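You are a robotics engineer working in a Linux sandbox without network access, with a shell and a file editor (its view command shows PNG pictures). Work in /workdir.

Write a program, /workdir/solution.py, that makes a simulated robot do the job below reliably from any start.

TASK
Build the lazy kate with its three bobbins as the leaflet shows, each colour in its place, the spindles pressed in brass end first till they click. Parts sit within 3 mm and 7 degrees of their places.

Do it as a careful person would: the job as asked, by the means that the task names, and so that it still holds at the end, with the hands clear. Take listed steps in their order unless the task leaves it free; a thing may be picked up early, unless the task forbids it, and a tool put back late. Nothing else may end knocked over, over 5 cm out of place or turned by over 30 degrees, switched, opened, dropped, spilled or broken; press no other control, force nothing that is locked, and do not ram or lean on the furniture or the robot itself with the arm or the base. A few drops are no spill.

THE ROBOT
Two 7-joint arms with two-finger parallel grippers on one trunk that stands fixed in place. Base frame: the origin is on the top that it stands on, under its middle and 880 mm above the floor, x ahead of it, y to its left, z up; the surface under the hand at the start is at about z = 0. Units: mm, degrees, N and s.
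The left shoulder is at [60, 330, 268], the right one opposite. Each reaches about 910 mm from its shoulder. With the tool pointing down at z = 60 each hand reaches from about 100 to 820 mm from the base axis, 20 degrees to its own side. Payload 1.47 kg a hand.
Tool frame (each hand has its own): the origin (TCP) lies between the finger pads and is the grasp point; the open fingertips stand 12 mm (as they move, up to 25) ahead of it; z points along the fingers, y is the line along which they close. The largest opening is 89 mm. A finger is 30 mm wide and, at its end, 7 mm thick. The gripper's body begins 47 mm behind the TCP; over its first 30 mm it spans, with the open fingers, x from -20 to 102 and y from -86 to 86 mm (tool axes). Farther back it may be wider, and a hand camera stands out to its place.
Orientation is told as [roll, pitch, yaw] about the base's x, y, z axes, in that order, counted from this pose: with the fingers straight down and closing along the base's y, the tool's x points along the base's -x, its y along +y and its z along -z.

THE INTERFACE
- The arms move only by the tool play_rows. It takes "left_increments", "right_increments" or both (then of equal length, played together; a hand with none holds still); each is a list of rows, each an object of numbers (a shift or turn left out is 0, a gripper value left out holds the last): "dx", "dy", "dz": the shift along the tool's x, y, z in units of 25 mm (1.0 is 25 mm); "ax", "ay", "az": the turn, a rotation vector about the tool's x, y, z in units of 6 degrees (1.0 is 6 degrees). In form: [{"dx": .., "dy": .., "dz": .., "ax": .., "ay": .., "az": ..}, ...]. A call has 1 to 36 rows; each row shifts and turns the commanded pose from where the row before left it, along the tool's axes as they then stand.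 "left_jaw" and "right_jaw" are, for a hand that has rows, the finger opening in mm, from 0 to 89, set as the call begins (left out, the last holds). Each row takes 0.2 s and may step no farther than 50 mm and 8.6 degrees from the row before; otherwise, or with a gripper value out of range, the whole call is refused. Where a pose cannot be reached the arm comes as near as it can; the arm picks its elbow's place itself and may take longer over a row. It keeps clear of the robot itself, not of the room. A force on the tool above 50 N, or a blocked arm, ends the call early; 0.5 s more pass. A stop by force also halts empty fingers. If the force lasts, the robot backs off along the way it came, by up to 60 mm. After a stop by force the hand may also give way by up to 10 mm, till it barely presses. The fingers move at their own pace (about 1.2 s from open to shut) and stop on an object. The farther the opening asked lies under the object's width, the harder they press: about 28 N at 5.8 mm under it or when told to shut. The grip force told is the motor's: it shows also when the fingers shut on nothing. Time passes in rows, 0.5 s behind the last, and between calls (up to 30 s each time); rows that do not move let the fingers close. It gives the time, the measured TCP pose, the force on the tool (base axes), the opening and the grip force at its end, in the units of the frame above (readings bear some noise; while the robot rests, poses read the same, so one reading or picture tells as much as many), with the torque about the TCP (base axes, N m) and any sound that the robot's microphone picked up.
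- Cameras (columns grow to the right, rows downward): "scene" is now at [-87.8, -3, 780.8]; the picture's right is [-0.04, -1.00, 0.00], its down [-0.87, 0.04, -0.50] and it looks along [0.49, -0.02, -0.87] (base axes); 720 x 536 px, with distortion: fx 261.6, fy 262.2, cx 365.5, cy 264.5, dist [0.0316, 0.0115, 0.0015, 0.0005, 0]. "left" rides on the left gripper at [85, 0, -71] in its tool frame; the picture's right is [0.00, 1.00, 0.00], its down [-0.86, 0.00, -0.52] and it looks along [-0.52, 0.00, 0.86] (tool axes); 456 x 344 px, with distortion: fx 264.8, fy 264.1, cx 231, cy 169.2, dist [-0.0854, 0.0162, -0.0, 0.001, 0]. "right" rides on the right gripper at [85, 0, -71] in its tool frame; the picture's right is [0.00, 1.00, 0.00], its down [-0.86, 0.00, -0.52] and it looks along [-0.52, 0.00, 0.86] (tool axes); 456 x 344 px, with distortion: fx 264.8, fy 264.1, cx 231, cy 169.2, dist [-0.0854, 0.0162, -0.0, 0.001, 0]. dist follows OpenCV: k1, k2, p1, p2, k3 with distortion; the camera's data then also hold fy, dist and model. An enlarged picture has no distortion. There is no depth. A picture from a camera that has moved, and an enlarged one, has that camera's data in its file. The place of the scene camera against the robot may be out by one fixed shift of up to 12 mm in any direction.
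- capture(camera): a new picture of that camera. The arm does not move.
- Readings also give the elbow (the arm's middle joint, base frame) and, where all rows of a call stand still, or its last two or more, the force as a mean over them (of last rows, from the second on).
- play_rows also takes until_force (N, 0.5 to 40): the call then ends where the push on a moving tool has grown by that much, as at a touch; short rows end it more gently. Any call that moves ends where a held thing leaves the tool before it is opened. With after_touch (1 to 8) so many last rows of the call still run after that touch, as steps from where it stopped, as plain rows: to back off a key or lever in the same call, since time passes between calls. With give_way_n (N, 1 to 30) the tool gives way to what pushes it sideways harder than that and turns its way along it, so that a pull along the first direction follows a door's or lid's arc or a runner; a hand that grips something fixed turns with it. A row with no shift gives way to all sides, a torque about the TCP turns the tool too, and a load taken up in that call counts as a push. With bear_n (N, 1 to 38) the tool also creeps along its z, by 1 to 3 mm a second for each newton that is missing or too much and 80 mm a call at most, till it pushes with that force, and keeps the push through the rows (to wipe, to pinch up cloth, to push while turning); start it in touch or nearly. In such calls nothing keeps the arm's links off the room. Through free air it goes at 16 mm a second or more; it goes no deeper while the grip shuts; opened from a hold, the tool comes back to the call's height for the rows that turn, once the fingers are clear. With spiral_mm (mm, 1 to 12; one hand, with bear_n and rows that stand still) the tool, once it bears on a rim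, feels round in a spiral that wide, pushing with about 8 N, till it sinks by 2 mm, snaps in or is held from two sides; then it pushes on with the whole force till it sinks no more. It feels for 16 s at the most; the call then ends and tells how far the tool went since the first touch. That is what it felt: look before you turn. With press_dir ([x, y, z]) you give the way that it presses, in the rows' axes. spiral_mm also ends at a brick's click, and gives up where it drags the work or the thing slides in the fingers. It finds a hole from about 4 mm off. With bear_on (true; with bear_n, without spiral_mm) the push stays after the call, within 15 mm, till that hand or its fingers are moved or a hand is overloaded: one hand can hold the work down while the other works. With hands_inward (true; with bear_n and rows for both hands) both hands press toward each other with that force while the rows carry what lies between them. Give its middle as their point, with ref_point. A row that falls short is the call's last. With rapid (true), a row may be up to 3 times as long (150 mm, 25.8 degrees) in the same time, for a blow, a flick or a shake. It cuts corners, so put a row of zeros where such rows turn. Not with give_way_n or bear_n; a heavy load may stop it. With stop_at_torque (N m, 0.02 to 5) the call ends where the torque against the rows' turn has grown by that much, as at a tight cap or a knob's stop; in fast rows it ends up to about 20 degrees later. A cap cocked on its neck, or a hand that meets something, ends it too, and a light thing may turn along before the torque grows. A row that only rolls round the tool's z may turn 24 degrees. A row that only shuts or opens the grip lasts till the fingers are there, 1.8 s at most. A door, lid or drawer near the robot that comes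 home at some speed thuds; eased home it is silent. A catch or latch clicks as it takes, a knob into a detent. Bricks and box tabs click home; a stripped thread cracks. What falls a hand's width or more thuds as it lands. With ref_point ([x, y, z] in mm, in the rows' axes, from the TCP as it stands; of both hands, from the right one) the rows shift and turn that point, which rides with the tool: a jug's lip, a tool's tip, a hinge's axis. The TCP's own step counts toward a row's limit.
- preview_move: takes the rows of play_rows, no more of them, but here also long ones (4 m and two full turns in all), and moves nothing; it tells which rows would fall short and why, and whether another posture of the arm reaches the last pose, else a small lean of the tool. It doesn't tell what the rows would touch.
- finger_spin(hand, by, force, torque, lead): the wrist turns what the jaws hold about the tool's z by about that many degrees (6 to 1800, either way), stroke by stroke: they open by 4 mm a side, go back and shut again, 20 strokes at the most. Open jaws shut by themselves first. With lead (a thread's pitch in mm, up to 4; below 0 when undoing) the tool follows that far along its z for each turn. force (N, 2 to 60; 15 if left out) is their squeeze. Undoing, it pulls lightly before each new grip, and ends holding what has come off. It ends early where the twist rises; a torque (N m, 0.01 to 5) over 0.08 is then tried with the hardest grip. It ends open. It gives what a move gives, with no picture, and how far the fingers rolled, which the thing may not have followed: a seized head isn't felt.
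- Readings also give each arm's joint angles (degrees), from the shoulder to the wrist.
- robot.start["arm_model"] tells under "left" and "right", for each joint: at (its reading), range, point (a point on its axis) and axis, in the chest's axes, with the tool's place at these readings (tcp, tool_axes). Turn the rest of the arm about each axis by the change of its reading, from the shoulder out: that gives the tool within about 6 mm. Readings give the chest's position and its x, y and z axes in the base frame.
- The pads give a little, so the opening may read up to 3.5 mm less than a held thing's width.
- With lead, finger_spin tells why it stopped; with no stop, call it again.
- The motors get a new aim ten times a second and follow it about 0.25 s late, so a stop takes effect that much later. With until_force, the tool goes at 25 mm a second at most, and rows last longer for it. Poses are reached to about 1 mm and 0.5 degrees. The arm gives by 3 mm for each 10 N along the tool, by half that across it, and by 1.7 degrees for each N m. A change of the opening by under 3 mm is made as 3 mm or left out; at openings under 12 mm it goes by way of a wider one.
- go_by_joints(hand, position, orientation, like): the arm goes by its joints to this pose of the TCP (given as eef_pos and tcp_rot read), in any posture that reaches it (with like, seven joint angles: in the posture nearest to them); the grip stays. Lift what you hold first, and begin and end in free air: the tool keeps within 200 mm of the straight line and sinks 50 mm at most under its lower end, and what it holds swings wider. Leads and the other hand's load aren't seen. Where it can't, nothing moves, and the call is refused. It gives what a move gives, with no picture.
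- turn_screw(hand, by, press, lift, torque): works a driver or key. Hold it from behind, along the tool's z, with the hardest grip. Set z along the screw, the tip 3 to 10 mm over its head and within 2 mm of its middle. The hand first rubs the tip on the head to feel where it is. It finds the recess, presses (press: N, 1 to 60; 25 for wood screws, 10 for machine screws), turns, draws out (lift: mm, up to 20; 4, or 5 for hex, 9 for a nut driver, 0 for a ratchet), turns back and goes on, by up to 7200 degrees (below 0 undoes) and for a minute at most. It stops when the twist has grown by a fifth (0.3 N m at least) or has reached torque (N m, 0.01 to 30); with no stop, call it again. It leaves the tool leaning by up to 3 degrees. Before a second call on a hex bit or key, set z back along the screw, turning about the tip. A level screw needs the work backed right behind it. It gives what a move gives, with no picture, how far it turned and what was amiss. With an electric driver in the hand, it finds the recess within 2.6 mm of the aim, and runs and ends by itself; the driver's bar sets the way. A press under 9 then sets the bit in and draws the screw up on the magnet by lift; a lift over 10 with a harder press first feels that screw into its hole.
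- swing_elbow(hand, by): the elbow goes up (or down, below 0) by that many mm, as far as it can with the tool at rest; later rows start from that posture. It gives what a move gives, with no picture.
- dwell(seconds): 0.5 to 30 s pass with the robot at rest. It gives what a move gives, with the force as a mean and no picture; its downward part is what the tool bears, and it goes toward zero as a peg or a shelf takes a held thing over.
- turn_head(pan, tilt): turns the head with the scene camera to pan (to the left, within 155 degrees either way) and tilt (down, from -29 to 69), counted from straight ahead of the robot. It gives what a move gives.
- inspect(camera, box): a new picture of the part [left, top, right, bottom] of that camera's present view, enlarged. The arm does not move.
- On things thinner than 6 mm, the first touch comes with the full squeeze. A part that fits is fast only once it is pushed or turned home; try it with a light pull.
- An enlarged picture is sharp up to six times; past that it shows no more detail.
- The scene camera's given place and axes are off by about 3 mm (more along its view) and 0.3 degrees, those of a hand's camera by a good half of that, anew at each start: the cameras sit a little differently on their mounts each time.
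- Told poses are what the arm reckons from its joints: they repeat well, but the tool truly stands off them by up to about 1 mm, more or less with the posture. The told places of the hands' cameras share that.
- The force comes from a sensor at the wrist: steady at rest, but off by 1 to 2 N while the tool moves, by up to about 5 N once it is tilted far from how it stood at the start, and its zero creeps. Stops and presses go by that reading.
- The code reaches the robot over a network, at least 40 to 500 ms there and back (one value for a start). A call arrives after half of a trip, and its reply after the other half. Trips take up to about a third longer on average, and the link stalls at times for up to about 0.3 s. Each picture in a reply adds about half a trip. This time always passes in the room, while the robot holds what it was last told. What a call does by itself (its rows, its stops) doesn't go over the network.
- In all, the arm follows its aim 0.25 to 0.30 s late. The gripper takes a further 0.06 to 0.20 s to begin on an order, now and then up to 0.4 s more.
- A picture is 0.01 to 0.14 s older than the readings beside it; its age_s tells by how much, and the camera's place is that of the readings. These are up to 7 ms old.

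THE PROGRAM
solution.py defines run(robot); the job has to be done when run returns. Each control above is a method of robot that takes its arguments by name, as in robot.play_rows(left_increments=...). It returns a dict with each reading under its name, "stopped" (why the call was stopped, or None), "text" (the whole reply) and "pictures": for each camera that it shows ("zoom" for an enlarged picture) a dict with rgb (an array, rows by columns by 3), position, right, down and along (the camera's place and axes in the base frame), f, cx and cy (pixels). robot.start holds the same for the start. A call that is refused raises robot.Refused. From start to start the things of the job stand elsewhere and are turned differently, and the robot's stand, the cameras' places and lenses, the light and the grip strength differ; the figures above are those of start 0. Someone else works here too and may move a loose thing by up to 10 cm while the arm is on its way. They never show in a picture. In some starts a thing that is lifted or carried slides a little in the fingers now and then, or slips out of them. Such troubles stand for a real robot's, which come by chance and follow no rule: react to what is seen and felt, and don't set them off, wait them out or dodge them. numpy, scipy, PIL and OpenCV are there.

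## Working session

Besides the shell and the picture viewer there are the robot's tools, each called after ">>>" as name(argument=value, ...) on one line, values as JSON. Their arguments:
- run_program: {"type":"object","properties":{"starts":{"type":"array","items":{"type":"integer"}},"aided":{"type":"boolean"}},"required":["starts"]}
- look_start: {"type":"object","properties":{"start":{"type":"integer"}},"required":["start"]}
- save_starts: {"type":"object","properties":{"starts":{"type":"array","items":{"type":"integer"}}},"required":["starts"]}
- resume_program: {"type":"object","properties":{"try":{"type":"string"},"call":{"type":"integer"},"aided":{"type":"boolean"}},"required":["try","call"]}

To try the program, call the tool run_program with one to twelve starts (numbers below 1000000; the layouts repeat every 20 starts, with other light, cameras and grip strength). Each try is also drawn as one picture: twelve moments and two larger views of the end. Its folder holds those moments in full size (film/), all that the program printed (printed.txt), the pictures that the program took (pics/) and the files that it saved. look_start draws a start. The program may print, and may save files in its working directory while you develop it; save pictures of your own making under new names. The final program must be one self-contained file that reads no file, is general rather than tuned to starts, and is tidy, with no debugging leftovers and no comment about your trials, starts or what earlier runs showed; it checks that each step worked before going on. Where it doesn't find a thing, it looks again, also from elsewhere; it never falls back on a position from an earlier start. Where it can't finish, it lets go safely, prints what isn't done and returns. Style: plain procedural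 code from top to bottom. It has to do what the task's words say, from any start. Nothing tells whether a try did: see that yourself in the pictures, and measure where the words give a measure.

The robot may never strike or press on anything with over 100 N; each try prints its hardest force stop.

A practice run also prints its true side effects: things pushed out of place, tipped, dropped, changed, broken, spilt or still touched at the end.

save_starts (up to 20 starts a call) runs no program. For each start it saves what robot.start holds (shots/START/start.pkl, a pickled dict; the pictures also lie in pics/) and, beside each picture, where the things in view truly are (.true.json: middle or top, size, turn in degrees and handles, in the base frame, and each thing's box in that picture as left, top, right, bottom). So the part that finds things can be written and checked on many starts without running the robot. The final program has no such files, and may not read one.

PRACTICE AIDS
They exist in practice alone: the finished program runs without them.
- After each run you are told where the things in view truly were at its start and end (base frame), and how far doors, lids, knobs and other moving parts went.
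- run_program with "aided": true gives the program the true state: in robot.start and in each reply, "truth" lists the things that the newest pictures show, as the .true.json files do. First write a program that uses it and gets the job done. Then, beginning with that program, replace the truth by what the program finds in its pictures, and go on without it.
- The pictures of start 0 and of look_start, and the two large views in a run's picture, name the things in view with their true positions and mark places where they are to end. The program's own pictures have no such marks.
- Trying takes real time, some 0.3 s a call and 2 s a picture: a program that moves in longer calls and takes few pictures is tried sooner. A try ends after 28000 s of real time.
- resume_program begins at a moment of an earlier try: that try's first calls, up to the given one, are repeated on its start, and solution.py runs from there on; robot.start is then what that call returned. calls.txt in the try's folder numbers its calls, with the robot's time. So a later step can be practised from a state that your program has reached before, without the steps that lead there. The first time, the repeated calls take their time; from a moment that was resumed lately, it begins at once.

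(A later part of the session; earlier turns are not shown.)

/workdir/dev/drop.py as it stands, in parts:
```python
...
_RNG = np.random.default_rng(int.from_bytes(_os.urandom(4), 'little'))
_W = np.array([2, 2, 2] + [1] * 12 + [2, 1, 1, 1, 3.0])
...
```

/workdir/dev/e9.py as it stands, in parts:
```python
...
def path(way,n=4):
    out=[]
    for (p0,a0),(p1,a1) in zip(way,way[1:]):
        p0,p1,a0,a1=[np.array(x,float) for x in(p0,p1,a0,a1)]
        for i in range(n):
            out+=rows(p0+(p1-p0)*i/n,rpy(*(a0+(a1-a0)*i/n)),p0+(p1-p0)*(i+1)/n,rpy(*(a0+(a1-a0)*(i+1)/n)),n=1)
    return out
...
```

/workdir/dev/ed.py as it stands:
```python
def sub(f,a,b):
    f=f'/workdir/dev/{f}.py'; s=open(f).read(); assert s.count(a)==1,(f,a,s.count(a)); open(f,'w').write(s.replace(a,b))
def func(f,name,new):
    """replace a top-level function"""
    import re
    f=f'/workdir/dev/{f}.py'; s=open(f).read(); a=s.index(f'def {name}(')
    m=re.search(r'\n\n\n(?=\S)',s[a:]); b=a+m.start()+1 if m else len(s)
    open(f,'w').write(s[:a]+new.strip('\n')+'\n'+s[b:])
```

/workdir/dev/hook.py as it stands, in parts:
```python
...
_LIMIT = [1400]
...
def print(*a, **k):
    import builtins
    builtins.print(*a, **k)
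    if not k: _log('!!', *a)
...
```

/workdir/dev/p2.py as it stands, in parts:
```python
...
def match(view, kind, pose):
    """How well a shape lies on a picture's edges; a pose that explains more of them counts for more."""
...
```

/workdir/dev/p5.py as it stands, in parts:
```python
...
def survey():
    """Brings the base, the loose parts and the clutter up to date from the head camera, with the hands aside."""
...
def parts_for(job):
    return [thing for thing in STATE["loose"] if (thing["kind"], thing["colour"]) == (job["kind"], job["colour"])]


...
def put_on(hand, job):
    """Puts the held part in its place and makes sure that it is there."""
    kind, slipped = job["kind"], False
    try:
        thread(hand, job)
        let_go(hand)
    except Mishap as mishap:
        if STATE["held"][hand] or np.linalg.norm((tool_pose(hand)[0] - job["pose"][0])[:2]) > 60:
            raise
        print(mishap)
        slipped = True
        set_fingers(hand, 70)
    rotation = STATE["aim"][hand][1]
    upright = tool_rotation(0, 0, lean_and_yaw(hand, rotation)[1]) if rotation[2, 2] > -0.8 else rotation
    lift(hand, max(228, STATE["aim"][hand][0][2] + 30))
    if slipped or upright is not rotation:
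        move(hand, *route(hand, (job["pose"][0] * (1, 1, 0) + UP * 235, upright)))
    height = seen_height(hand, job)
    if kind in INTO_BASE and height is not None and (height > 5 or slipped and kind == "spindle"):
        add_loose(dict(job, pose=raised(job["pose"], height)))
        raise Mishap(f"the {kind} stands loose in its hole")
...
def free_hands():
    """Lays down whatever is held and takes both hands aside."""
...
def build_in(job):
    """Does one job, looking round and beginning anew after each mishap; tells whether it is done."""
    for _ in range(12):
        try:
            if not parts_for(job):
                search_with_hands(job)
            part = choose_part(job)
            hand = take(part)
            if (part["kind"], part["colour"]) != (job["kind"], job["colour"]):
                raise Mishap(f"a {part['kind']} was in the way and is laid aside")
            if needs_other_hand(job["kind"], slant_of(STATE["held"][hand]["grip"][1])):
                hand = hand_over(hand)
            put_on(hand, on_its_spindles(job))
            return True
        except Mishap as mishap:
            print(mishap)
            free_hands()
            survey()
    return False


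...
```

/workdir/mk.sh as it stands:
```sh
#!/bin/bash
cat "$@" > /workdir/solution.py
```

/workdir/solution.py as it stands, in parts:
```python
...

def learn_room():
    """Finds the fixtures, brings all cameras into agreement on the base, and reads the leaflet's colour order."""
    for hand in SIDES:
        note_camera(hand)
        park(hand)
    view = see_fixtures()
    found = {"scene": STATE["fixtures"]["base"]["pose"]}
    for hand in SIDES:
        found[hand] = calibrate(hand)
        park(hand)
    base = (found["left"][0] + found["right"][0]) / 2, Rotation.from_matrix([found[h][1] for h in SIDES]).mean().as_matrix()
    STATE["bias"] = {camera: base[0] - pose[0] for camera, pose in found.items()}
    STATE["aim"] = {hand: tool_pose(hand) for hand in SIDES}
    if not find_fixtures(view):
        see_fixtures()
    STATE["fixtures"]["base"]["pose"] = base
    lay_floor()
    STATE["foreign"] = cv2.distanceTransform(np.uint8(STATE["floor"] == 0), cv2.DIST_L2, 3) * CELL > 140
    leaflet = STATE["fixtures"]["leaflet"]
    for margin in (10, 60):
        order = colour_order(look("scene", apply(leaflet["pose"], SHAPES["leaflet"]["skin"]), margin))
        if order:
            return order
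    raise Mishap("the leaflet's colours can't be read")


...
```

View /workdir/m1.png

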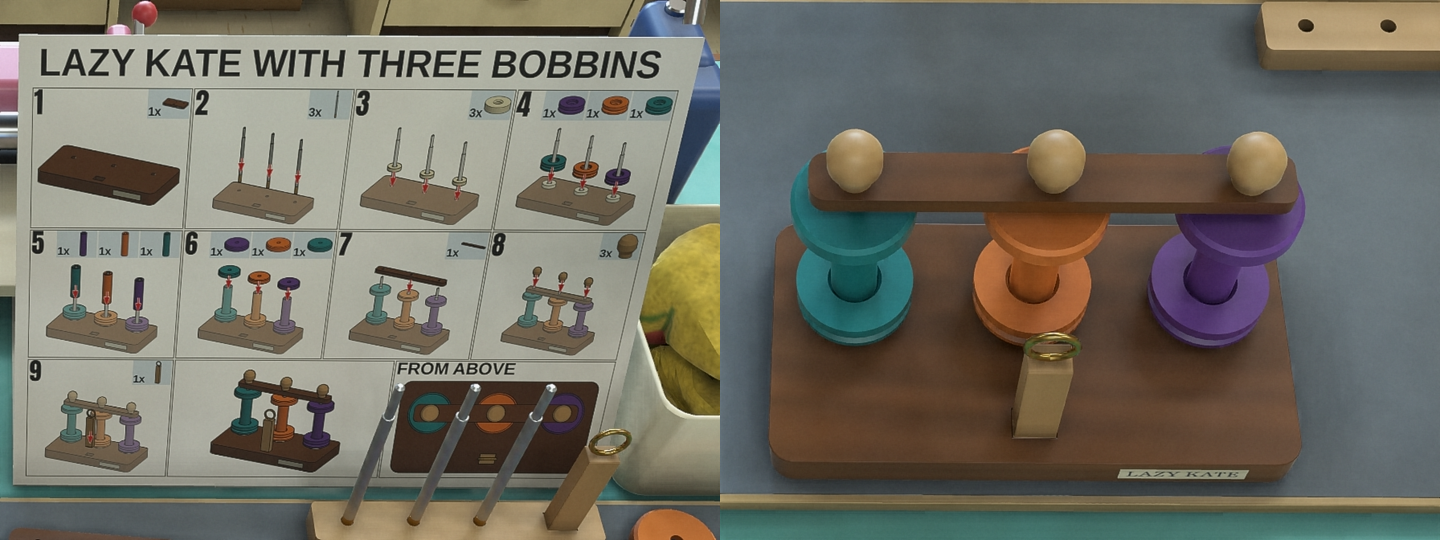

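```bash
cd /workdir/dev; cat p1.py p2.py
```

```text
"""Builds the lazy kate with its three bobbins as the leaflet shows.

The head camera finds the fixtures, the loose parts and the leaflet's colour order.
The hand cameras fit each part's edges before it is taken, while it is held and after
it is put on. Units are mm, degrees and N; a pose is a pair (position, rotation).
"""
import cv2
import numpy as np
from scipy.spatial.transform import Rotation

EYE = np.eye(3)
UP = EYE[2]
NOISE = np.random.default_rng(0).normal(size=(12, 900, 6))
STATE = {}


# ---------------------------------------------------------------- poses

def turn(axis, degrees):
    return Rotation.from_rotvec(np.multiply(axis, degrees), degrees=True).as_matrix()


def unit(v):
    return v / (np.linalg.norm(v, axis=-1, keepdims=True) + 1e-9)


def compose(a, b):
    return a[0] + a[1] @ b[0], a[1] @ b[1]


def invert(a):
    return -a[1].T @ a[0], a[1].T


def apply(pose, points):
    return pose[0] + np.asarray(points, float) @ pose[1].T


def raised(pose, by):
    return pose[0] + UP * by, pose[1]


def swung(pose, pivot, rotation):
    return pivot + rotation @ (pose[0] - pivot), rotation @ pose[1]


def angle(a, b):
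    return np.degrees(np.arccos(np.clip(unit(a) @ unit(b), -1, 1)))


def turn_onto(a, b):
    """The least rotation that takes the direction a to b."""
    return turn(unit(np.cross(a, b)), angle(a, b))


def grid(*axes):
    return np.stack(np.meshgrid(*axes, indexing="ij"), -1).reshape(-1, len(axes)).astype(float)


def span(low, high, step):
    return np.linspace(low, high, int(np.ceil(abs(high - low) / step)) + 1)


# ---------------------------------------------------------------- shapes
# A shape lies about its middle with z up as it is built in. It holds its edges
# (points with tangents), points on its skin, and what tells inside from outside.

def circle(radius, middle, u=EYE[0], v=EYE[1]):
    a = np.linspace(0, 2 * np.pi, int(12 + 1.3 * radius), endpoint=False)[:, None]
    return np.hstack([middle + radius * (np.cos(a) * u + np.sin(a) * v), np.cos(a) * v - np.sin(a) * u])


def line(a, b, step=4):
    a, b = np.array(a, float), np.array(b, float)
    count = max(int(np.linalg.norm(b - a) / step), 3)
    points = a + (b - a) * (np.arange(count)[:, None] + 0.5) / count
    return np.hstack([points, np.tile(unit(b - a), (count, 1))])


def frame_lines(x, y, z, corner=0, step=4, at=(0, 0, 0)):
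    sides = [line([s * x, corner - y, z], [s * x, y - corner, z], step) for s in (-1, 1)]
    sides += [line([corner - x, s * y, z], [x - corner, s * y, z], step) for s in (-1, 1)]
    return np.vstack(sides) + np.r_[at, 0, 0, 0]


def block_skin(low, high, step):
    points = grid(*[span(a, b, step) for a, b in zip(low, high)])
    return points[((points == low) | (points == high)).any(1)]


def lathe(outline, rims, walls=(), bulge=()):
    """A turned part: its outline (r, z), the corners that show as rims, its straight walls, its rounded part."""
    outline = np.array(outline, float)
    section = np.zeros((1700, 400), np.uint8)
    cv2.fillPoly(section, [np.round(outline * 10 + (0, 850)).astype(np.int32)], 1)
    skin = []
    for a, b in zip(outline, np.roll(outline, -1, 0)):
        for r, z in np.linspace(a, b, int(np.linalg.norm(b - a) / 4) + 1, endpoint=False):
            skin += [(r * np.cos(t), r * np.sin(t), z) for t in span(0, 2 * np.pi, 4 / (r + 1))[1:]]
    return dict(edges=np.vstack([circle(r, UP * z) for r, z in rims]), skin=np.array(skin), walls=walls,
                bulge=np.array([point[:3] for r, z in bulge for point in circle(r, UP * z)]),
                section=cv2.erode(section, np.ones((7, 7), np.uint8)), half=outline[:, 1].max(), step=4)


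def block(x, y, low, high, edges, step=4):
    skin = block_skin([-x, -y, low], [x, y, high], step)
    return dict(edges=np.vstack(edges), skin=skin, walls=(), bulge=(), box=([-x, -y, low], [x, y, high]),
                half=-low, step=step)


def make_shapes():
    pad = [(5.8, -4), (15.9, -4), (15.9, 4), (5.8, 4), (4.4, 2.6), (4.4, -2.6)]
    pulley = [(5.8, -8), (28, -8), (28, -4), (24, 0), (28, 4), (28, 8), (12.6, 8), (11.2, 6.6), (11.2, 3),
              (4.4, 3), (4.4, -6.6)]
    disc = [(12.6, -5.5), (28, -5.5), (28, 2.5), (25, 5.5), (4.4, 5.5), (4.4, 0.9), (5.8, -0.5), (11.2, -0.5),
            (11.2, -4.1)]
    core = [(5.8, -40), (10.9, -40), (10.9, 40), (5.8, 40), (4.4, 38.6), (4.4, -38.6)]
    knob = [(0, -13.5), (8.2, -13.5), (8.2, -8.3), (11.85, -3.4), (11.9, 5), (9.2, 10.5), (4.6, 13.5), (0, 13.5)]
    spindle = [(0, -78), (4, -78), (4, 50), (3, 50), (3, 76.5), (1.5, 78), (0, 78)]
    shapes = dict(
        pad=lathe(pad, pad[:4], [(15.9, -4, 4)]),
        pulley=lathe(pulley, pulley[:3] + pulley[4:7] + pulley[8:10], [(28, -8, -4), (28, 4, 8)]),
        disc=lathe(disc, disc[:5] + disc[6:8], [(28, -5.5, 2.5)]),
        core=lathe(core, core, [(10.9, -40, 40)]),
        knob=lathe(knob, [(8.2, -13.5), (4.9, -13.5)], [(8.2, -13.5, -8.2)], knob[2:-1]),
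        spindle=lathe(spindle, [(4, -78), (4, -58), (4, 50), (3, 76.5)], [(4, -78, 50), (3, 50, 76.5)]),
        bar=block(12, 105, -5, 5, [frame_lines(12, 105, z, 5) for z in (-5, 5)]
                  + [circle(3.5, [0, y, z]) for y in (-85, 0, 85) for z in (-5, 5)]),
        post=block(7, 10, -58.5, 31.5, [frame_lines(7, 10, z, 0, 2) for z in (-58.5, 31.5)]
                   + [line([x, y, -58], [x, y, 31]) for x in (-7, 7) for y in (-10, 10)]
                   + [circle(r, UP * 45, EYE[1], UP) for r in (9.7, 13.5)]),
        base=block(62.7, 125, -13, 13, [frame_lines(62.7, 125, 13, 12, 10), frame_lines(7.2, 10.2, 13, 0, 2, MORTISE)]
                   + [circle(4.3, hole + UP * 13) for hole in HOLES], 6),
        rack=block(15, 97.5, -10, 10, [frame_lines(15, 97.5, z, 4, 5) for z in (-10, 10)]),
        board=block(149, 439, -6, 6, [frame_lines(149, 439, 6, 0, 14)], 30),
        leaflet=block(148.5, 210, -0.5, 0.5, [frame_lines(148.5, 210, 0.5, 0, 8)], 10))
    shapes["post"]["skin"] = np.vstack([shapes["post"]["skin"], circle(13.5, UP * 45, EYE[1], UP)[:, :3]])
    for shape in shapes.values():
        shape["size"] = np.linalg.norm(shape["skin"], axis=1).max()
    return shapes


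HOLES = np.array([[20, 85, 0], [20, 0, 0], [20, -85, 0]])  # in the base, from left to right
MORTISE = np.array([-43.2, 0, 0])
SHAPES = make_shapes()


def is_inside(shape, points):
    if "box" in shape:
        return ((points > np.add(shape["box"][0], 0.3)) & (points < np.add(shape["box"][1], -0.3))).all(-1)
    column = np.clip(np.hypot(points[..., 0], points[..., 1]) * 10, 0, 399).astype(int)
    return shape["section"][np.clip(points[..., 2] * 10 + 850, 0, 1699).astype(int), column] > 0


def seen_edges(shape, eye):
    """The shape's edges and outlines that show from the point eye (in its own frame)."""
    edges = [shape["edges"]]
    for radius, low, high in shape["walls"]:
        side = np.arccos(min(radius / (np.hypot(*eye[:2]) + 1e-6), 1))
        for a in np.arctan2(eye[1], eye[0]) + np.array([-side, side]):
            x, y = radius * np.cos(a), radius * np.sin(a)
            edges.append(line([x, y, low], [x, y, high], 3))
    if len(shape["bulge"]):
        u, rays = unit(np.cross(eye, [0.31, 0.95, 0.02])), shape["bulge"] - eye
        flat = np.c_[rays @ u, rays @ np.cross(unit(eye), u)] / (rays @ unit(eye))[:, None]
        corners = shape["bulge"][cv2.convexHull(np.float32(1000 * flat), returnPoints=False).ravel()]
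        edges += [line(a, b)[1:2] for a, b in zip(corners, np.roll(corners, -1, 0))]
    edges = np.vstack(edges)
    rays = edges[:, None, :3] + unit(eye - edges[:, :3])[:, None] * np.geomspace(0.6, 90, 40)[:, None]
    return edges[~is_inside(shape, rays).any(1)]


# ---------------------------------------------------------------- pictures
# Colours as log red/green, log blue/green and log brightness, against the board's grey.

COLOURS = dict(
    board=[(0, 0, 0.1), (0, 0, -0.4)],
    table=[(-0.38, -0.08, 0.22), (-0.22, -0.06, 0.45), (-0.44, -0.09, -0.1)],
    cream=[(0.08, -0.16, 0.5), (0.08, -0.17, 0.1)],
    paper=[(0.02, -0.05, 0.45)],
    wood=[(0.23, -0.33, 0.2), (0.27, -0.42, -0.1)],
    walnut=[(0.37, -0.33, -0.3), (0.27, -0.2, -0.15), (0.35, -0.3, -0.8)],
    orange=[(0.5, -0.52, 0.2), (0.62, -0.7, -0.2)],
    brass=[(0.3, -0.85, -0.1)],
    purple=[(0.35, 0.48, 0), (0.4, 0.5, -0.5), (0.2, 0.3, 0.2)],
    teal=[(-0.58, -0.02, -0.05), (-0.85, -0.04, -0.5), (-0.42, 0, -0.2)],
    black=[(0, 0, -1.3)])
BLEACHED = dict(orange=["wood", "cream"], wood=["cream", "paper"], cream=["board"])  # what they turn into in glare
SWATCHES = np.array([c for tones in COLOURS.values() for c in tones], np.float32)
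SWATCH_NAMES = np.array([name for name, tones in COLOURS.items() for _ in tones])


def log_colour(rgb):
    r, g, b = cv2.split(np.log(rgb.astype(np.float32) + 8))
    return cv2.merge([r - g, b - g, (r + g + b) / 3])


def make_view(picture, pose, camera):
    """A picture with its camera, and maps of how clearly an edge runs in which direction."""
    lens = np.array([[picture["f"], 0, picture["cx"] - 0.5], [0, picture["f"], picture["cy"] - 0.5], [0, 0, 1]])
    image = cv2.GaussianBlur(picture["rgb"].astype(np.float32), (0, 0), 1)
    weighted = log_colour(image + 12) * np.float32([1.5, 1.5, 1])
    gx, gy = cv2.Sobel(weighted, -1, 1, 0, scale=1 / 8), cv2.Sobel(weighted, -1, 0, 1, scale=1 / 8)
    xx, yy, xy = (gx * gx).sum(2), (gy * gy).sum(2), (gx * gy).sum(2)
    level = cv2.dilate(xx + yy, np.ones((5, 5), np.uint8)) + 6 * np.median(xx + yy) + 0.006 ** 2
    return dict(camera=camera, told=pose, lens=lens, colour=log_colour(image), glare=image.max(2) > 235,
                edges={0: cv2.merge([(xx - yy) / level, 2 * xy / level])})


def camera_pose(view):
    position, axes = compose(view["told"], STATE["mount_error"][view["camera"]])
    return position + STATE["bias"][view["camera"]], axes


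def project(view, points):
    position, axes = invert(camera_pose(view))
    u, v, depth = cv2.split(cv2.transform(np.float32(points).reshape(1, -1, 3), view["lens"] @ np.c_[axes, position]))
    depth = np.maximum(depth, 1)
    return cv2.merge([u / depth, v / depth]).reshape(*np.shape(points)[:-1], 2)


def on_level(view, pixels, z):
    """Where the rays of these pixels meet the height z."""
    position, axes = camera_pose(view)
    rays = np.c_[pixels, np.ones(len(pixels))] @ np.linalg.inv(view["lens"]).T @ axes.T
    return position + rays * ((z - position[2]) / np.minimum(rays[:, 2], -1e-3))[:, None]


def pixels_per_mm(view, point):
    return view["lens"][0, 0] / np.linalg.norm(point - camera_pose(view)[0])


def sample(image, pixels):
    return cv2.remap(image, np.float32(pixels), None, cv2.INTER_LINEAR)


def in_picture(view, pixels):
    height, width = view["colour"].shape[:2]
    u, v = pixels[..., 0], pixels[..., 1]
    return (u > 1) & (v > 1) & (u < width - 2) & (v < height - 5)


def set_grey(view):
    """Takes the grey of the board, which fills most of the room before the robot, as the camera's neutral colour."""
    pixels = grid(*[range(0, size, 4) for size in view["colour"].shape[1::-1]])
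    colour = view["colour"][pixels[:, 1].astype(int), pixels[:, 0].astype(int)]
    near = (abs(on_level(view, pixels, 0)[:, :2] - (330, 0)) < (170, 450)).all(1) & (colour[:, 2] > 3.8)
    STATE["grey"][view["camera"]] = np.median(colour[near & (abs(colour[:, :2] - (-0.04, 0)) < 0.2).all(1)], 0)


def scale_of(view):
    """A picture's pixels per mm on the table."""
    return pixels_per_mm(view, on_level(view, np.array([view["colour"].shape[1::-1]]) / 2, 0)[0])


def lighting(view, colour):
    """How sun and shade tint the bare board around each pixel."""
    step = int(8 * scale_of(view)) + 1
    coarse = colour[::step, ::step]
    ground = on_level(view, grid(*map(range, coarse.shape[:2]))[:, ::-1] * step, BOARD_TOP)
    bare = (abs(STATE["floor"][cells_of(ground)] - BOARD_TOP) < 1).reshape(coarse.shape[:2])
    bare &= (abs(coarse) < (0.25, 0.3, 1)).all(-1)
    tint = np.zeros_like(coarse)
    for row, column in np.ndindex(bare.shape):
        near = np.s_[max(row - 5, 0):row + 6, max(column - 5, 0):column + 6]
        if bare[near].sum() > 25:
            tint[row, column] = np.median(coarse[near][bare[near]], 0)
    return cv2.resize(tint, colour.shape[1::-1])


def colour_mask(view, *names):
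    if "swatch" not in view:
        colour = (view["colour"] - STATE["grey"][view["camera"]]).astype(np.float32)
        if "leaflet" in STATE["fixtures"]:
            colour -= lighting(view, colour)
        weights = np.float32([1, 1, 0.08])
        view["swatch"] = np.argmin([((colour - s) ** 2) @ weights for s in SWATCHES], 0)
    return np.isin(SWATCH_NAMES, names)[view["swatch"]].astype(np.float32)


def silhouettes(view, things, grow=2):
    mask = np.zeros(view["colour"].shape[:2], np.uint8)
    for thing in things:
        pixels = project(view, apply(thing["pose"], SHAPES[thing["kind"]]["skin"]))
        hull = cv2.convexHull(np.clip(pixels, -3000, 3000).round().astype(np.int32))
        cv2.fillPoly(mask, [hull], 1)
        cv2.polylines(mask, [hull], True, 1, 1 + int(2 * grow * pixels_per_mm(view, thing["pose"][0])))
    return mask > 0


# ---------------------------------------------------------------- fitting shapes to pictures

USUAL_EDGES = {kind: len(seen_edges(shape, np.array([250, 150, 500]))) for kind, shape in SHAPES.items()}


def template(view, kind, pose):
    """The points of a shape's visible edges, with the direction that each has in the picture."""
    edges = seen_edges(SHAPES[kind], apply(invert(pose), camera_pose(view)[0]))
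    pixels = project(view, apply(pose, edges[:, :3]))
    along = project(view, apply(pose, edges[:, :3] + 0.1 * edges[:, 3:])) - pixels
    double = 2 * np.arctan2(along[:, 1], along[:, 0])
    return edges[:, :3], -np.float32(np.c_[np.cos(double), np.sin(double)]), in_picture(view, pixels)


def edge_score(view, points, directions, blur):
    """How well each column of points lies on edges of these directions, from -1 to 1."""
    level = int(np.clip(np.log2(max(blur * pixels_per_mm(view, points[0, 0]), 0.5)) + 1, 0, 5))
    if level not in view["edges"]:
        sigma = 2.0 ** (level - 1)
        view["edges"][level] = cv2.GaussianBlur(view["edges"][0], (0, 0), sigma) * np.hypot(1, sigma / 1.3)
    seen = sample(view["edges"][level], project(view, points))
    return (directions[:, 0] @ seen[..., 0] + directions[:, 1] @ seen[..., 1]) / len(points)


def placed_points(positions, rotations, points):
    """Each point (rows) under each pose (columns)."""
    poses = np.dstack([np.broadcast_to(rotations, (len(positions), 3, 3)), positions]).reshape(-1, 4)
    return (np.float32(np.c_[points, np.ones(len(points))]) @ np.float32(poses.T)).reshape(len(points), -1, 3)


def spindle_marks(view, positions, rotations):
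    """For each pose, how clearly a spindle's brass stands out from its shaft, and its shaft shines against its flanks."""
    axis = project(view, placed_points(positions, rotations, grid([0], [0], span(-75, 70, 4))))
    side = unit((axis[-1] - axis[0])[:, ::-1] * (1, -1)) * pixels_per_mm(view, positions[0])
    left, *middle, right = (sample(view["colour"], axis + side * by) for by in (-6.5, -2, 0, 2, 6.5))
    middle = np.mean(middle, 0)
    yellow, shine = middle @ (-0.5, -1, 0), (middle - np.maximum(left, right))[6:, :, 2]
    return np.clip((yellow[:4].mean(0) - yellow[6:].mean(0) - 0.06) / 0.4, 0, 1), np.clip(shine / 0.35, 0, 1).mean(0)


def with_gloss(score, view, kind, positions, rotations):
    """Edge scores; for a lying spindle, whose edges are faint, they count along with its marks."""
    if kind != "spindle" or abs(np.reshape(rotations, (-1, 9))[0, 8]) > 0.5 or any(STATE["held"].values()):
        return score
    brass, shine = spindle_marks(view, positions, rotations)
    return np.maximum(0.5 * score + 0.45 * shine * (0.4 + 0.6 * brass), score)


def fit(views, kind, pose, spread, axes=EYE, resting=False, stiffness=0.0, pivot=None):
    """The pose near this one that lies best on the pictures' edges, and its score.

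    spread is how far it may be off along and about the given axes, which run through its
    middle or the pivot. A resting thing takes its height from what it lies on.
    """
    shape, spread = SHAPES[kind], np.array(spread, float)
    free = spread > 0
    count = (120, 120, 150, 300, 500, 700, 900)[free.sum()]
    mean, root, best = np.zeros(6), np.diag(spread), pose
    for noise in NOISE:
        trials = mean + noise[:count] @ root.T
        trials[0] = mean
        turns = Rotation.from_rotvec(trials[:, 3:] @ axes.T, degrees=True).as_matrix()
        positions, rotations = swung(pose, pose[0] if pivot is None else pivot, turns)
        positions += trials[:, :3] @ axes.T
        if resting:
            positions[:, 2] = resting_height(kind, positions, rotations, not spread[3:5].any())
        best = positions[0], rotations[0]
        scatter = (positions + rotations @ shape["skin"][0]).std(0).max()
        if scatter < 0.04:
            break
        score = -stiffness * (trials[:, free] ** 2 / spread[free] ** 2).sum(1)
        for view in views:
            points, directions, shown = template(view, kind, best)
            if shown.sum() > 10:
                points = placed_points(positions, rotations, points[shown])
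                on_edges = edge_score(view, points, directions[shown], max(0.4 * scatter, 0.12))
                score = score + with_gloss(on_edges, view, kind, positions, rotations) / len(views)
        elite = trials[np.argsort(score)[-count // 12:]]
        mean = elite.mean(0)
        values, vectors = np.linalg.eigh(1.3 * np.cov(elite.T) + 0.06 * root @ root.T)
        root = vectors * np.sqrt(np.maximum(values, 0))
    return best, np.mean([match(view, kind, best) for view in views])


def match(view, kind, pose):
    """How well a shape lies on a picture's edges; a pose that explains more of them counts for more."""
    points, directions, shown = template(view, kind, pose)
    if shown.sum() <= 10:
        return 0.0
    score = edge_score(view, apply(pose, points[shown])[:, None], directions[shown], 0.25)
    return with_gloss(score * min(shown.sum() / USUAL_EDGES[kind], 1.3) ** 0.45, view, kind, pose[0][None], pose[1])[0]


def crosswise(view, kind, pose):
    """How well a shape's edges that run across most of its others lie on a picture's; a mere straight edge has none."""
    points, directions, shown = template(view, kind, pose)
    across = shown & (directions @ directions[shown].sum(0) < 0)
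    return edge_score(view, apply(pose, points[across])[:, None], directions[across], 0.25)[0] if across.any() else 0.0
```

```bash
cd /workdir/runs; python3 - <<'E'
import glob,re,collections
rows=[]
for f in sorted(glob.glob('02[3-9]*/log.txt')):
    L=open(f).read().split('\n')
    for i,l in enumerate(L):
        m=re.match(r'!! the (\w+) slipped',l)
        if m:
            prev=[x for x in L[max(i-12,0):i] if x.startswith('   #') and ' p=' in x][-1]
            p=re.search(r'p=\[(.*?)\]',prev)[1].split(); row=re.search(r'stopped in row (\d+)',prev); n=re.search(r'n=(\d+)',prev)[1]
            base=[x for x in L[:i] if x.startswith('survey')][0]; by=float(re.search(r'base \[(.*?)\]',base)[1].split()[1])
            x,y,z=map(float,p); over=abs(x-245)<90 and abs(y-by)<150
            rows.append((m[1],over,f[:3]+f[-11:-8],round(x),round(y-by),round(z),n,row and row[1]))
print(len(glob.glob('02[3-9]*/log.txt')),collections.Counter((r[0],r[1]) for r in rows))
for r in rows:
    if r[0]=='bar' or r[1]: print(r)
E
```

```text
Traceback (most recent call last):
  File "<stdin>", line 10, in <module>
TypeError: 'NoneType' object is not subscriptable
```

```bash
cd /workdir/runs; python3 - <<'E'
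import glob,re,collections
rows=[]; n_runs=0
for f in sorted(glob.glob('0[12]*/log.txt')):
    if 'def drop' in open(f.replace('log.txt','solution.py')).read() or '_DROP' in open(f.replace('log.txt','solution.py')).read(): continue
    L=open(f).read().split('\n'); n_runs+=1
    for i,l in enumerate(L):
        m=re.match(r'!! the (\w+) slipped',l)
        if m:
          try:
            prev=[x for x in L[max(i-12,0):i] if x.startswith('   #') and ' p=' in x][-1]
            p=re.search(r'p=\[(.*?)\]',prev)[1].split(); row=re.search(r'stopped in row (\d+)',prev); n=re.search(r'n=(\d+)',prev)[1]
            base=[x for x in L[:i] if x.startswith('learn_room')][0]; by=float(re.search(r'base \[(.*?)\]',base)[1].split()[1])
            x,y,z=map(float,p); over=abs(x-245)<90 and abs(y-by)<150
            rows.append((m[1],over,f.split('/')[0],round(x),round(y-by),round(z),n,row and row[1]))
          except Exception as e: pass
print(n_runs,sorted(collections.Counter((r[0],r[1]) for r in rows).items()))
for r in rows:
    if r[0]=='bar' or r[1]: print(r)
E
```

```text
77 [(('bar', False), 3), (('bar', True), 1), (('core', False), 3), (('disc', False), 6), (('disc', True), 1), (('knob', False), 1), (('knob', True), 1), (('pad', False), 6), (('pad', True), 1), (('pulley', False), 7), (('spindle', False), 1), (('spindle', True), 3)]
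('disc', True, '024_start205', 293, -117, 216, '13', '11')
('pad', True, '027_start257', 302, -54, 217, '15', '12')
('bar', True, '027_start257', 290, 4, 220, '14', '12')
('spindle', True, '028_start303', 265, 0, 175, '14', '14')
('spindle', True, '028_start309', 333, -35, 210, '16', '8')
('bar', False, '029_start320', 424, 11, 219, '14', '8')
('spindle', True, '029_start329', 330, -14, 212, '14', '8')
('bar', False, '029_start329', 424, 51, 114, '6', '6')
('knob', True, '029_start334', 265, 85, 218, '16', '16')
('bar', False, '029_start336', 434, 19, 115, '6', '6')
```

```bash
cd /workdir/runs/027_start257; cat printed.txt | head -20; grep -n -A8 '!! the bar slipped' log.txt | cut -c1-250; python3 - <<'E'
from PIL import Image
import glob,os
f=sorted(glob.glob('pics/*_zoom.png'),key=lambda f:int(os.path.basename(f).split('_')[0]))
Image.open(f[-1]).save('/workdir/m1.png')
E
cat /workdir/dev/drop.py /workdir/dev/drop3.py
```

```text
the pad slipped out of the fingers
the pad slipped out of the fingers
the pulley slipped out of the fingers
the fingers didn't get the pulley
the core slipped out of the fingers
the bar slipped out of the fingers
the bar isn't in its place
the bar isn't where it was
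the bar isn't where it was
there is no room to grip the bar
there is no room to grip the bar
no hand finds room at the bar and reaches it
there is no room to grip the bar
there is no room to grip the bar
there is no room to grip the bar
Not built in: bar, knob, knob, knob, post
426:!! the bar slipped out of the fingers
427-   #419 t=786.6 r n=1 p=[290.1 -31.2 220.4] r=[0.2, -0.3, -89.8] F=[0.4, 0.2, 0.4] w=70.4 
428-   #420 t=788.0 r n=3 p=[290.  -31.3 250.8] r=[0.2, -0.2, -89.9] F=[0.4, 0.3, -0.2] w=70.4 
429-   #421 t=789.0 r n=1 p=[264.7 -34.9 235.6] r=[0.2, -0.2, -89.8] F=[0.2, 0.2, 0.0] w=70.4 
430-seen_height[75] #421 (0.1s): None bar  [264.7 -34.6 155. ] tilt 0.0 q=0.00 | err [-82.3  -8.6 138. ] true tilt 0
431-   #423 t=791.1 r n=1 p=[264.1 -34.4 227.9] r=[0.1, -0.1, -89.8] F=[0.4, 0.4, 0.2] w=13.3 
432-   #424 t=794.5 r n=13 g p=[264.5 -34.4 180.9] r=[0.1, -0.1, -89.8] F=[0.5, 0.3, 0.6] w=13.3 
433-   #425 t=796.1 r n=4 p=[264.1 -34.8 228.2] r=[0.1, 0.0, -89.9] F=[0.4, 0.1, 0.3] w=13.3 
434-push_down[76] #422 (0.0s): None


# ---- development: injected drops
import os as _os
_RNG = np.random.default_rng(int.from_bytes(_os.urandom(4), 'little'))
_W = np.array([2, 2, 2] + [1] * 12 + [2, 1, 1, 1, 3.0])
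_DROPS = set(_RNG.choice(20, 4, replace=False, p=_W / _W.sum()).tolist()); _LIMIT[0] = 1500
_log('drops at', _DROPS)
_follow = follow
def follow(hand, poses, opening=None, **o):
    held, n = STATE['held'][hand], len(STATE['built'])
    if held and n in _DROPS and not o and len(poses) > 8 and np.linalg.norm((poses[-1][0] - poses[0][0])[:2]) > 40:
        _DROPS.discard(n); k = int(_RNG.integers(1, len(poses) - 4))
        _follow(hand, poses[:k])
        ask('play_rows', **{f'{hand}_increments': rows_along(STATE['aim'][hand], poses[k:k + 3]), f'{hand}_jaw': held['width'] + 14}); STATE['aim'][hand] = poses[k + 2]
        _log('DROP', held['kind'], poses[k][0])
        return _follow(hand, [poses[k + 2]] * 4, max(held['width'] - 8, 0))
    return _follow(hand, poses, opening, **o)


# ---- development: every spindle is dropped once; the run ends after the spindles
import os as _os
_RNG = np.random.default_rng(int.from_bytes(_os.urandom(4), 'little'))
_DROPS = {0, 1, 2}; _LIMIT[0] = 750
_follow = follow
def follow(hand, poses, opening=None, **o):
    held, n = STATE['held'][hand], len(STATE['built'])
    if held and n in _DROPS and not o and len(poses) > 8 and np.linalg.norm((poses[-1][0] - poses[0][0])[:2]) > 40:
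        _DROPS.discard(n); k = int(_RNG.integers(1, len(poses) - 4))
        _follow(hand, poses[:k])
        ask('play_rows', **{f'{hand}_increments': rows_along(STATE['aim'][hand], poses[k:k + 3]), f'{hand}_jaw': held['width'] + 14}); STATE['aim'][hand] = poses[k + 2]
        _log('DROP', held['kind'], poses[k][0])
        return _follow(hand, [poses[k + 2]] * 4, max(held['width'] - 8, 0))
    return _follow(hand, poses, opening, **o)
_b2 = build_in
def build_in(job):
    return job['kind'] == 'spindle' and _b2(job)
```

View /workdir/m1.png

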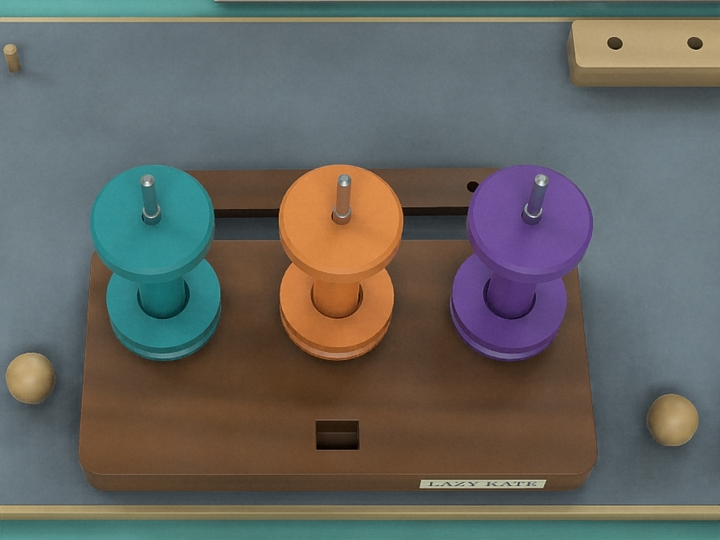

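```bash
cd /workdir; cat dev/res.py; cat dev/kinj.py | head -20; grep -n "^survey\|^=== JOB bar" runs/027_start257/log.txt | cut -c1-200; grep -n "=== JOB bar" -A12 runs/029_start338/log.txt | cut -c1-160
```

```text
def _restore(robot, rec):
    r = _pk.load(open(rec, 'rb')); a, S, rd = r['snap']
    STATE.update(S, robot=robot, reading=robot.start if 'left_eef_pos' in robot.start else rd, clutter=r.get('clutter', np.zeros(CELLS, np.float32)))
    lay_floor(); _N[0] = r['n']
    return a


# dev: knob trials with injected errors
_b2 = build_in; _K = [0, 0]; _rng = np.random.default_rng(int(_tm.time() * 1000) % 100000)
def build_in(job):
    if job['kind'] not in ('spindle', 'bar', 'knob'): return True
    if job['kind'] == 'knob': _K[0] += 1; _K[1] = 0
    return _b2(job)
_seat = seat_for
def seat_for(hand, job, offset):
    if job['kind'] == 'knob' and _K[1] == 0:
        a = _rng.uniform(0, 6.28); e = np.array([np.cos(a), np.sin(a), 0]) * 3.2; _log('inject', _K[0], e); offset = offset + e
    return _seat(hand, job, offset)
_ease = ease_down
def ease_down(hand, depth, firm):
    knob = STATE['held'][hand]['kind'] == 'knob'
    if knob: _K[1] += 1
    if knob and _K[0] > 1 and _K[1] == 1:
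        _ease(hand, depth, 14); check_grip(hand); raise _Force()
    return _ease(hand, depth, firm)
18:survey[1] #24 (15.9s): base [244.5 -34.9  25. ] missing [] odd core teal [513.5 135.6  10.9] tilt 90.0 q=0.52 | err [ 0.5 -0.4  0.9] true tilt 90
115:survey[16] #115 (2.9s): base [244.5 -34.9  25. ] missing [] odd core teal [513.5 135.6  10.9] tilt 90.0 q=0.52 | err [ 0.5 -0.4  0.9] true tilt 90; pad  [350.3 -35.3  16. ] tilt 0.0 q=0.43 | err [
149:survey[22] #149 (2.5s): base [244.5 -34.9  25. ] missing [] odd core teal [513.5 135.6  10.9] tilt 90.0 q=0.52 | err [ 0.5 -0.4  0.9] true tilt 90; pad  [ 336.9 -142.5   16. ] tilt 0.0 q=0.38 | er
203:survey[32] #202 (1.3s): base [244.5 -34.9  25. ] missing [] odd core teal [513.5 135.6  10.9] tilt 90.0 q=0.52 | err [ 0.5 -0.4  0.9] true tilt 90
255:survey[42] #253 (1.2s): base [244.5 -34.9  25. ] missing [] odd core teal [513.5 135.6  10.9] tilt 90.0 q=0.52 | err [ 0.5 -0.4  0.9] true tilt 90
287:survey[48] #284 (2.0s): base [244.5 -34.9  25. ] missing [] odd core teal [512.8 149.7  10.9] tilt 90.0 q=0.54 | err [ 0.8 -0.3  0.9] true tilt 90
415:=== JOB bar None [264.7 -34.6 155. ] t=765.7 wall=1846
444:survey[78] #432 (7.4s): base [244.5 -34.9  25. ] missing [] odd bar  [161.2 -11.7  95.7] tilt 32.6 q=0.35 | err [-185.8   14.3   78.7] true tilt 0
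451:survey[80] #441 (0.9s): base [244.5 -34.9  25. ] missing [] odd bar  [161.2 -11.7  95.7] tilt 32.6 q=0.35 | err [-185.8   14.3   78.7] true tilt 0
458:survey[82] #450 (7.6s): base [244.5 -34.9  25. ] missing [('bar', None)] odd 
464:survey[83] #458 (0.9s): base [244.5 -34.9  25. ] missing [] odd 
466:survey[84] #461 (5.7s): base [244.5 -34.9  25. ] missing [] odd bar  [171.    8.1  63.5] tilt 26.9 q=0.37 | err [-176.    34.1   46.5] true tilt 0
474:survey[86] #470 (0.9s): base [244.5 -34.9  25. ] missing [] odd 
476:survey[87] #473 (5.8s): base [244.5 -34.9  25. ] missing [('bar', None)] odd 
482:survey[88] #481 (0.9s): base [244.5 -34.9  25. ] missing [] odd 
484:survey[89] #484 (5.3s): base [244.5 -34.9  25. ] missing [('bar', None)] odd 
337:=== JOB bar None [264.7  64.9 155. ] t=555.8 wall=1402
338-first_in_reach[63] #327 (0.0s): right [432.9  84.   37.9] lean,yaw [ 0.  0. -0.] -90 cost -9.6 open 40 rise None
339-   #329 t=560.1 r n=13 p=[432.9  84.  119.6] r=[-0.1, 0.0, -90.1] F=[0.4, -0.4, 0.5] w=40.0 
340-look_closely[63] #329 (0.7s): bar  [434.8  84.3  17. ] tilt 0.0 q=0.67 | err [-0.2 -0.7  0. ] true tilt 0
341-first_in_reach[64] #330 (0.0s): right [434.8  84.3  37.9] lean,yaw [ 0. -0.  0.] -90 cost -15.2 open 40 rise None
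342-   #332 t=562.1 r n=1 p=[434.9  84.1 119.7] r=[-0.1, 0.0, -90.0] F=[0.4, -0.1, 0.2] w=40.0 
343-   #333 t=566.8 r n=20 g p=[435.3  84.8  38. ] r=[-0.1, 0.0, -90.1] F=[0.6, 0.1, 0.1] w=40.0 
344-   #334 t=568.9 r n=1 p=[435.3  84.7  37.8] r=[-0.1, 0.0, -90.1] F=[0.3, 0.0, 0.4] w=24.1 
345-   #335 t=570.8 r n=6 p=[434.7  85.  120.5] r=[-0.1, 0.1, -90.0] F=[0.2, 0.0, -0.1] w=24.1 
346-first_in_reach[64] #335 (0.0s): right [264.7  65.2 175.8] lean,yaw [-0. -0.  0.] -90 cost 4.7 open None rise 0.0
347-   #337 t=574.5 r n=14 p=[264.7  65.1 215.1] r=[-0.1, 0.0, -90.1] F=[0.9, -0.1, 0.0] w=24.1 
348-check_grip[64] #337 (0.3s): bar  [264.2  64.7 194.4] tilt 0.1 q=0.20 | err [ 0.2 -0.3  0.4] true tilt 0 grip [-0.4 -0.5 20.7] up [-0.  0.]
349-   #339 t=576.0 r n=1 p=[265.3  65.5 208.8] r=[-0.1, 0.0, -90.1] F=[0.3, 0.1, 0.0] w=24.1 
```

```bash
cd /workdir/dev; python3 - <<'E'
from ed import *
sub('p5','''    for _ in range(12):
        try:
            if not parts_for(job):''','''    for attempt in range(12):
        try:
            if attempt:
                free_hands()
                survey()
            if not parts_for(job):''')
sub('p5','''            print(mishap)
            free_hands()
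            survey()
    return False''','''            print(mishap)
    return False''')
s=open('drop.py').read()
s=s.replace("_DROPS = set(_RNG.choice(20, 4, replace=False, p=_W / _W.sum()).tolist()); _LIMIT[0] = 1500","_DROPS = {int(_RNG.integers(9, 15)), 15, int(_RNG.integers(16, 19)), 19}; _LIMIT[0] = 1800")
s=s.replace("k = int(_RNG.integers(1, len(poses) - 4))","k = int(_RNG.integers(len(poses) // 2, len(poses) - 3))")
open('drop4.py','w').write(s)
E
cd ..; ./mk.sh dev/p[1-5].py dev/hook.py dev/drop4.py; python3 -c "import solution"; rm -f log.txt
```

```text
(no output)
```

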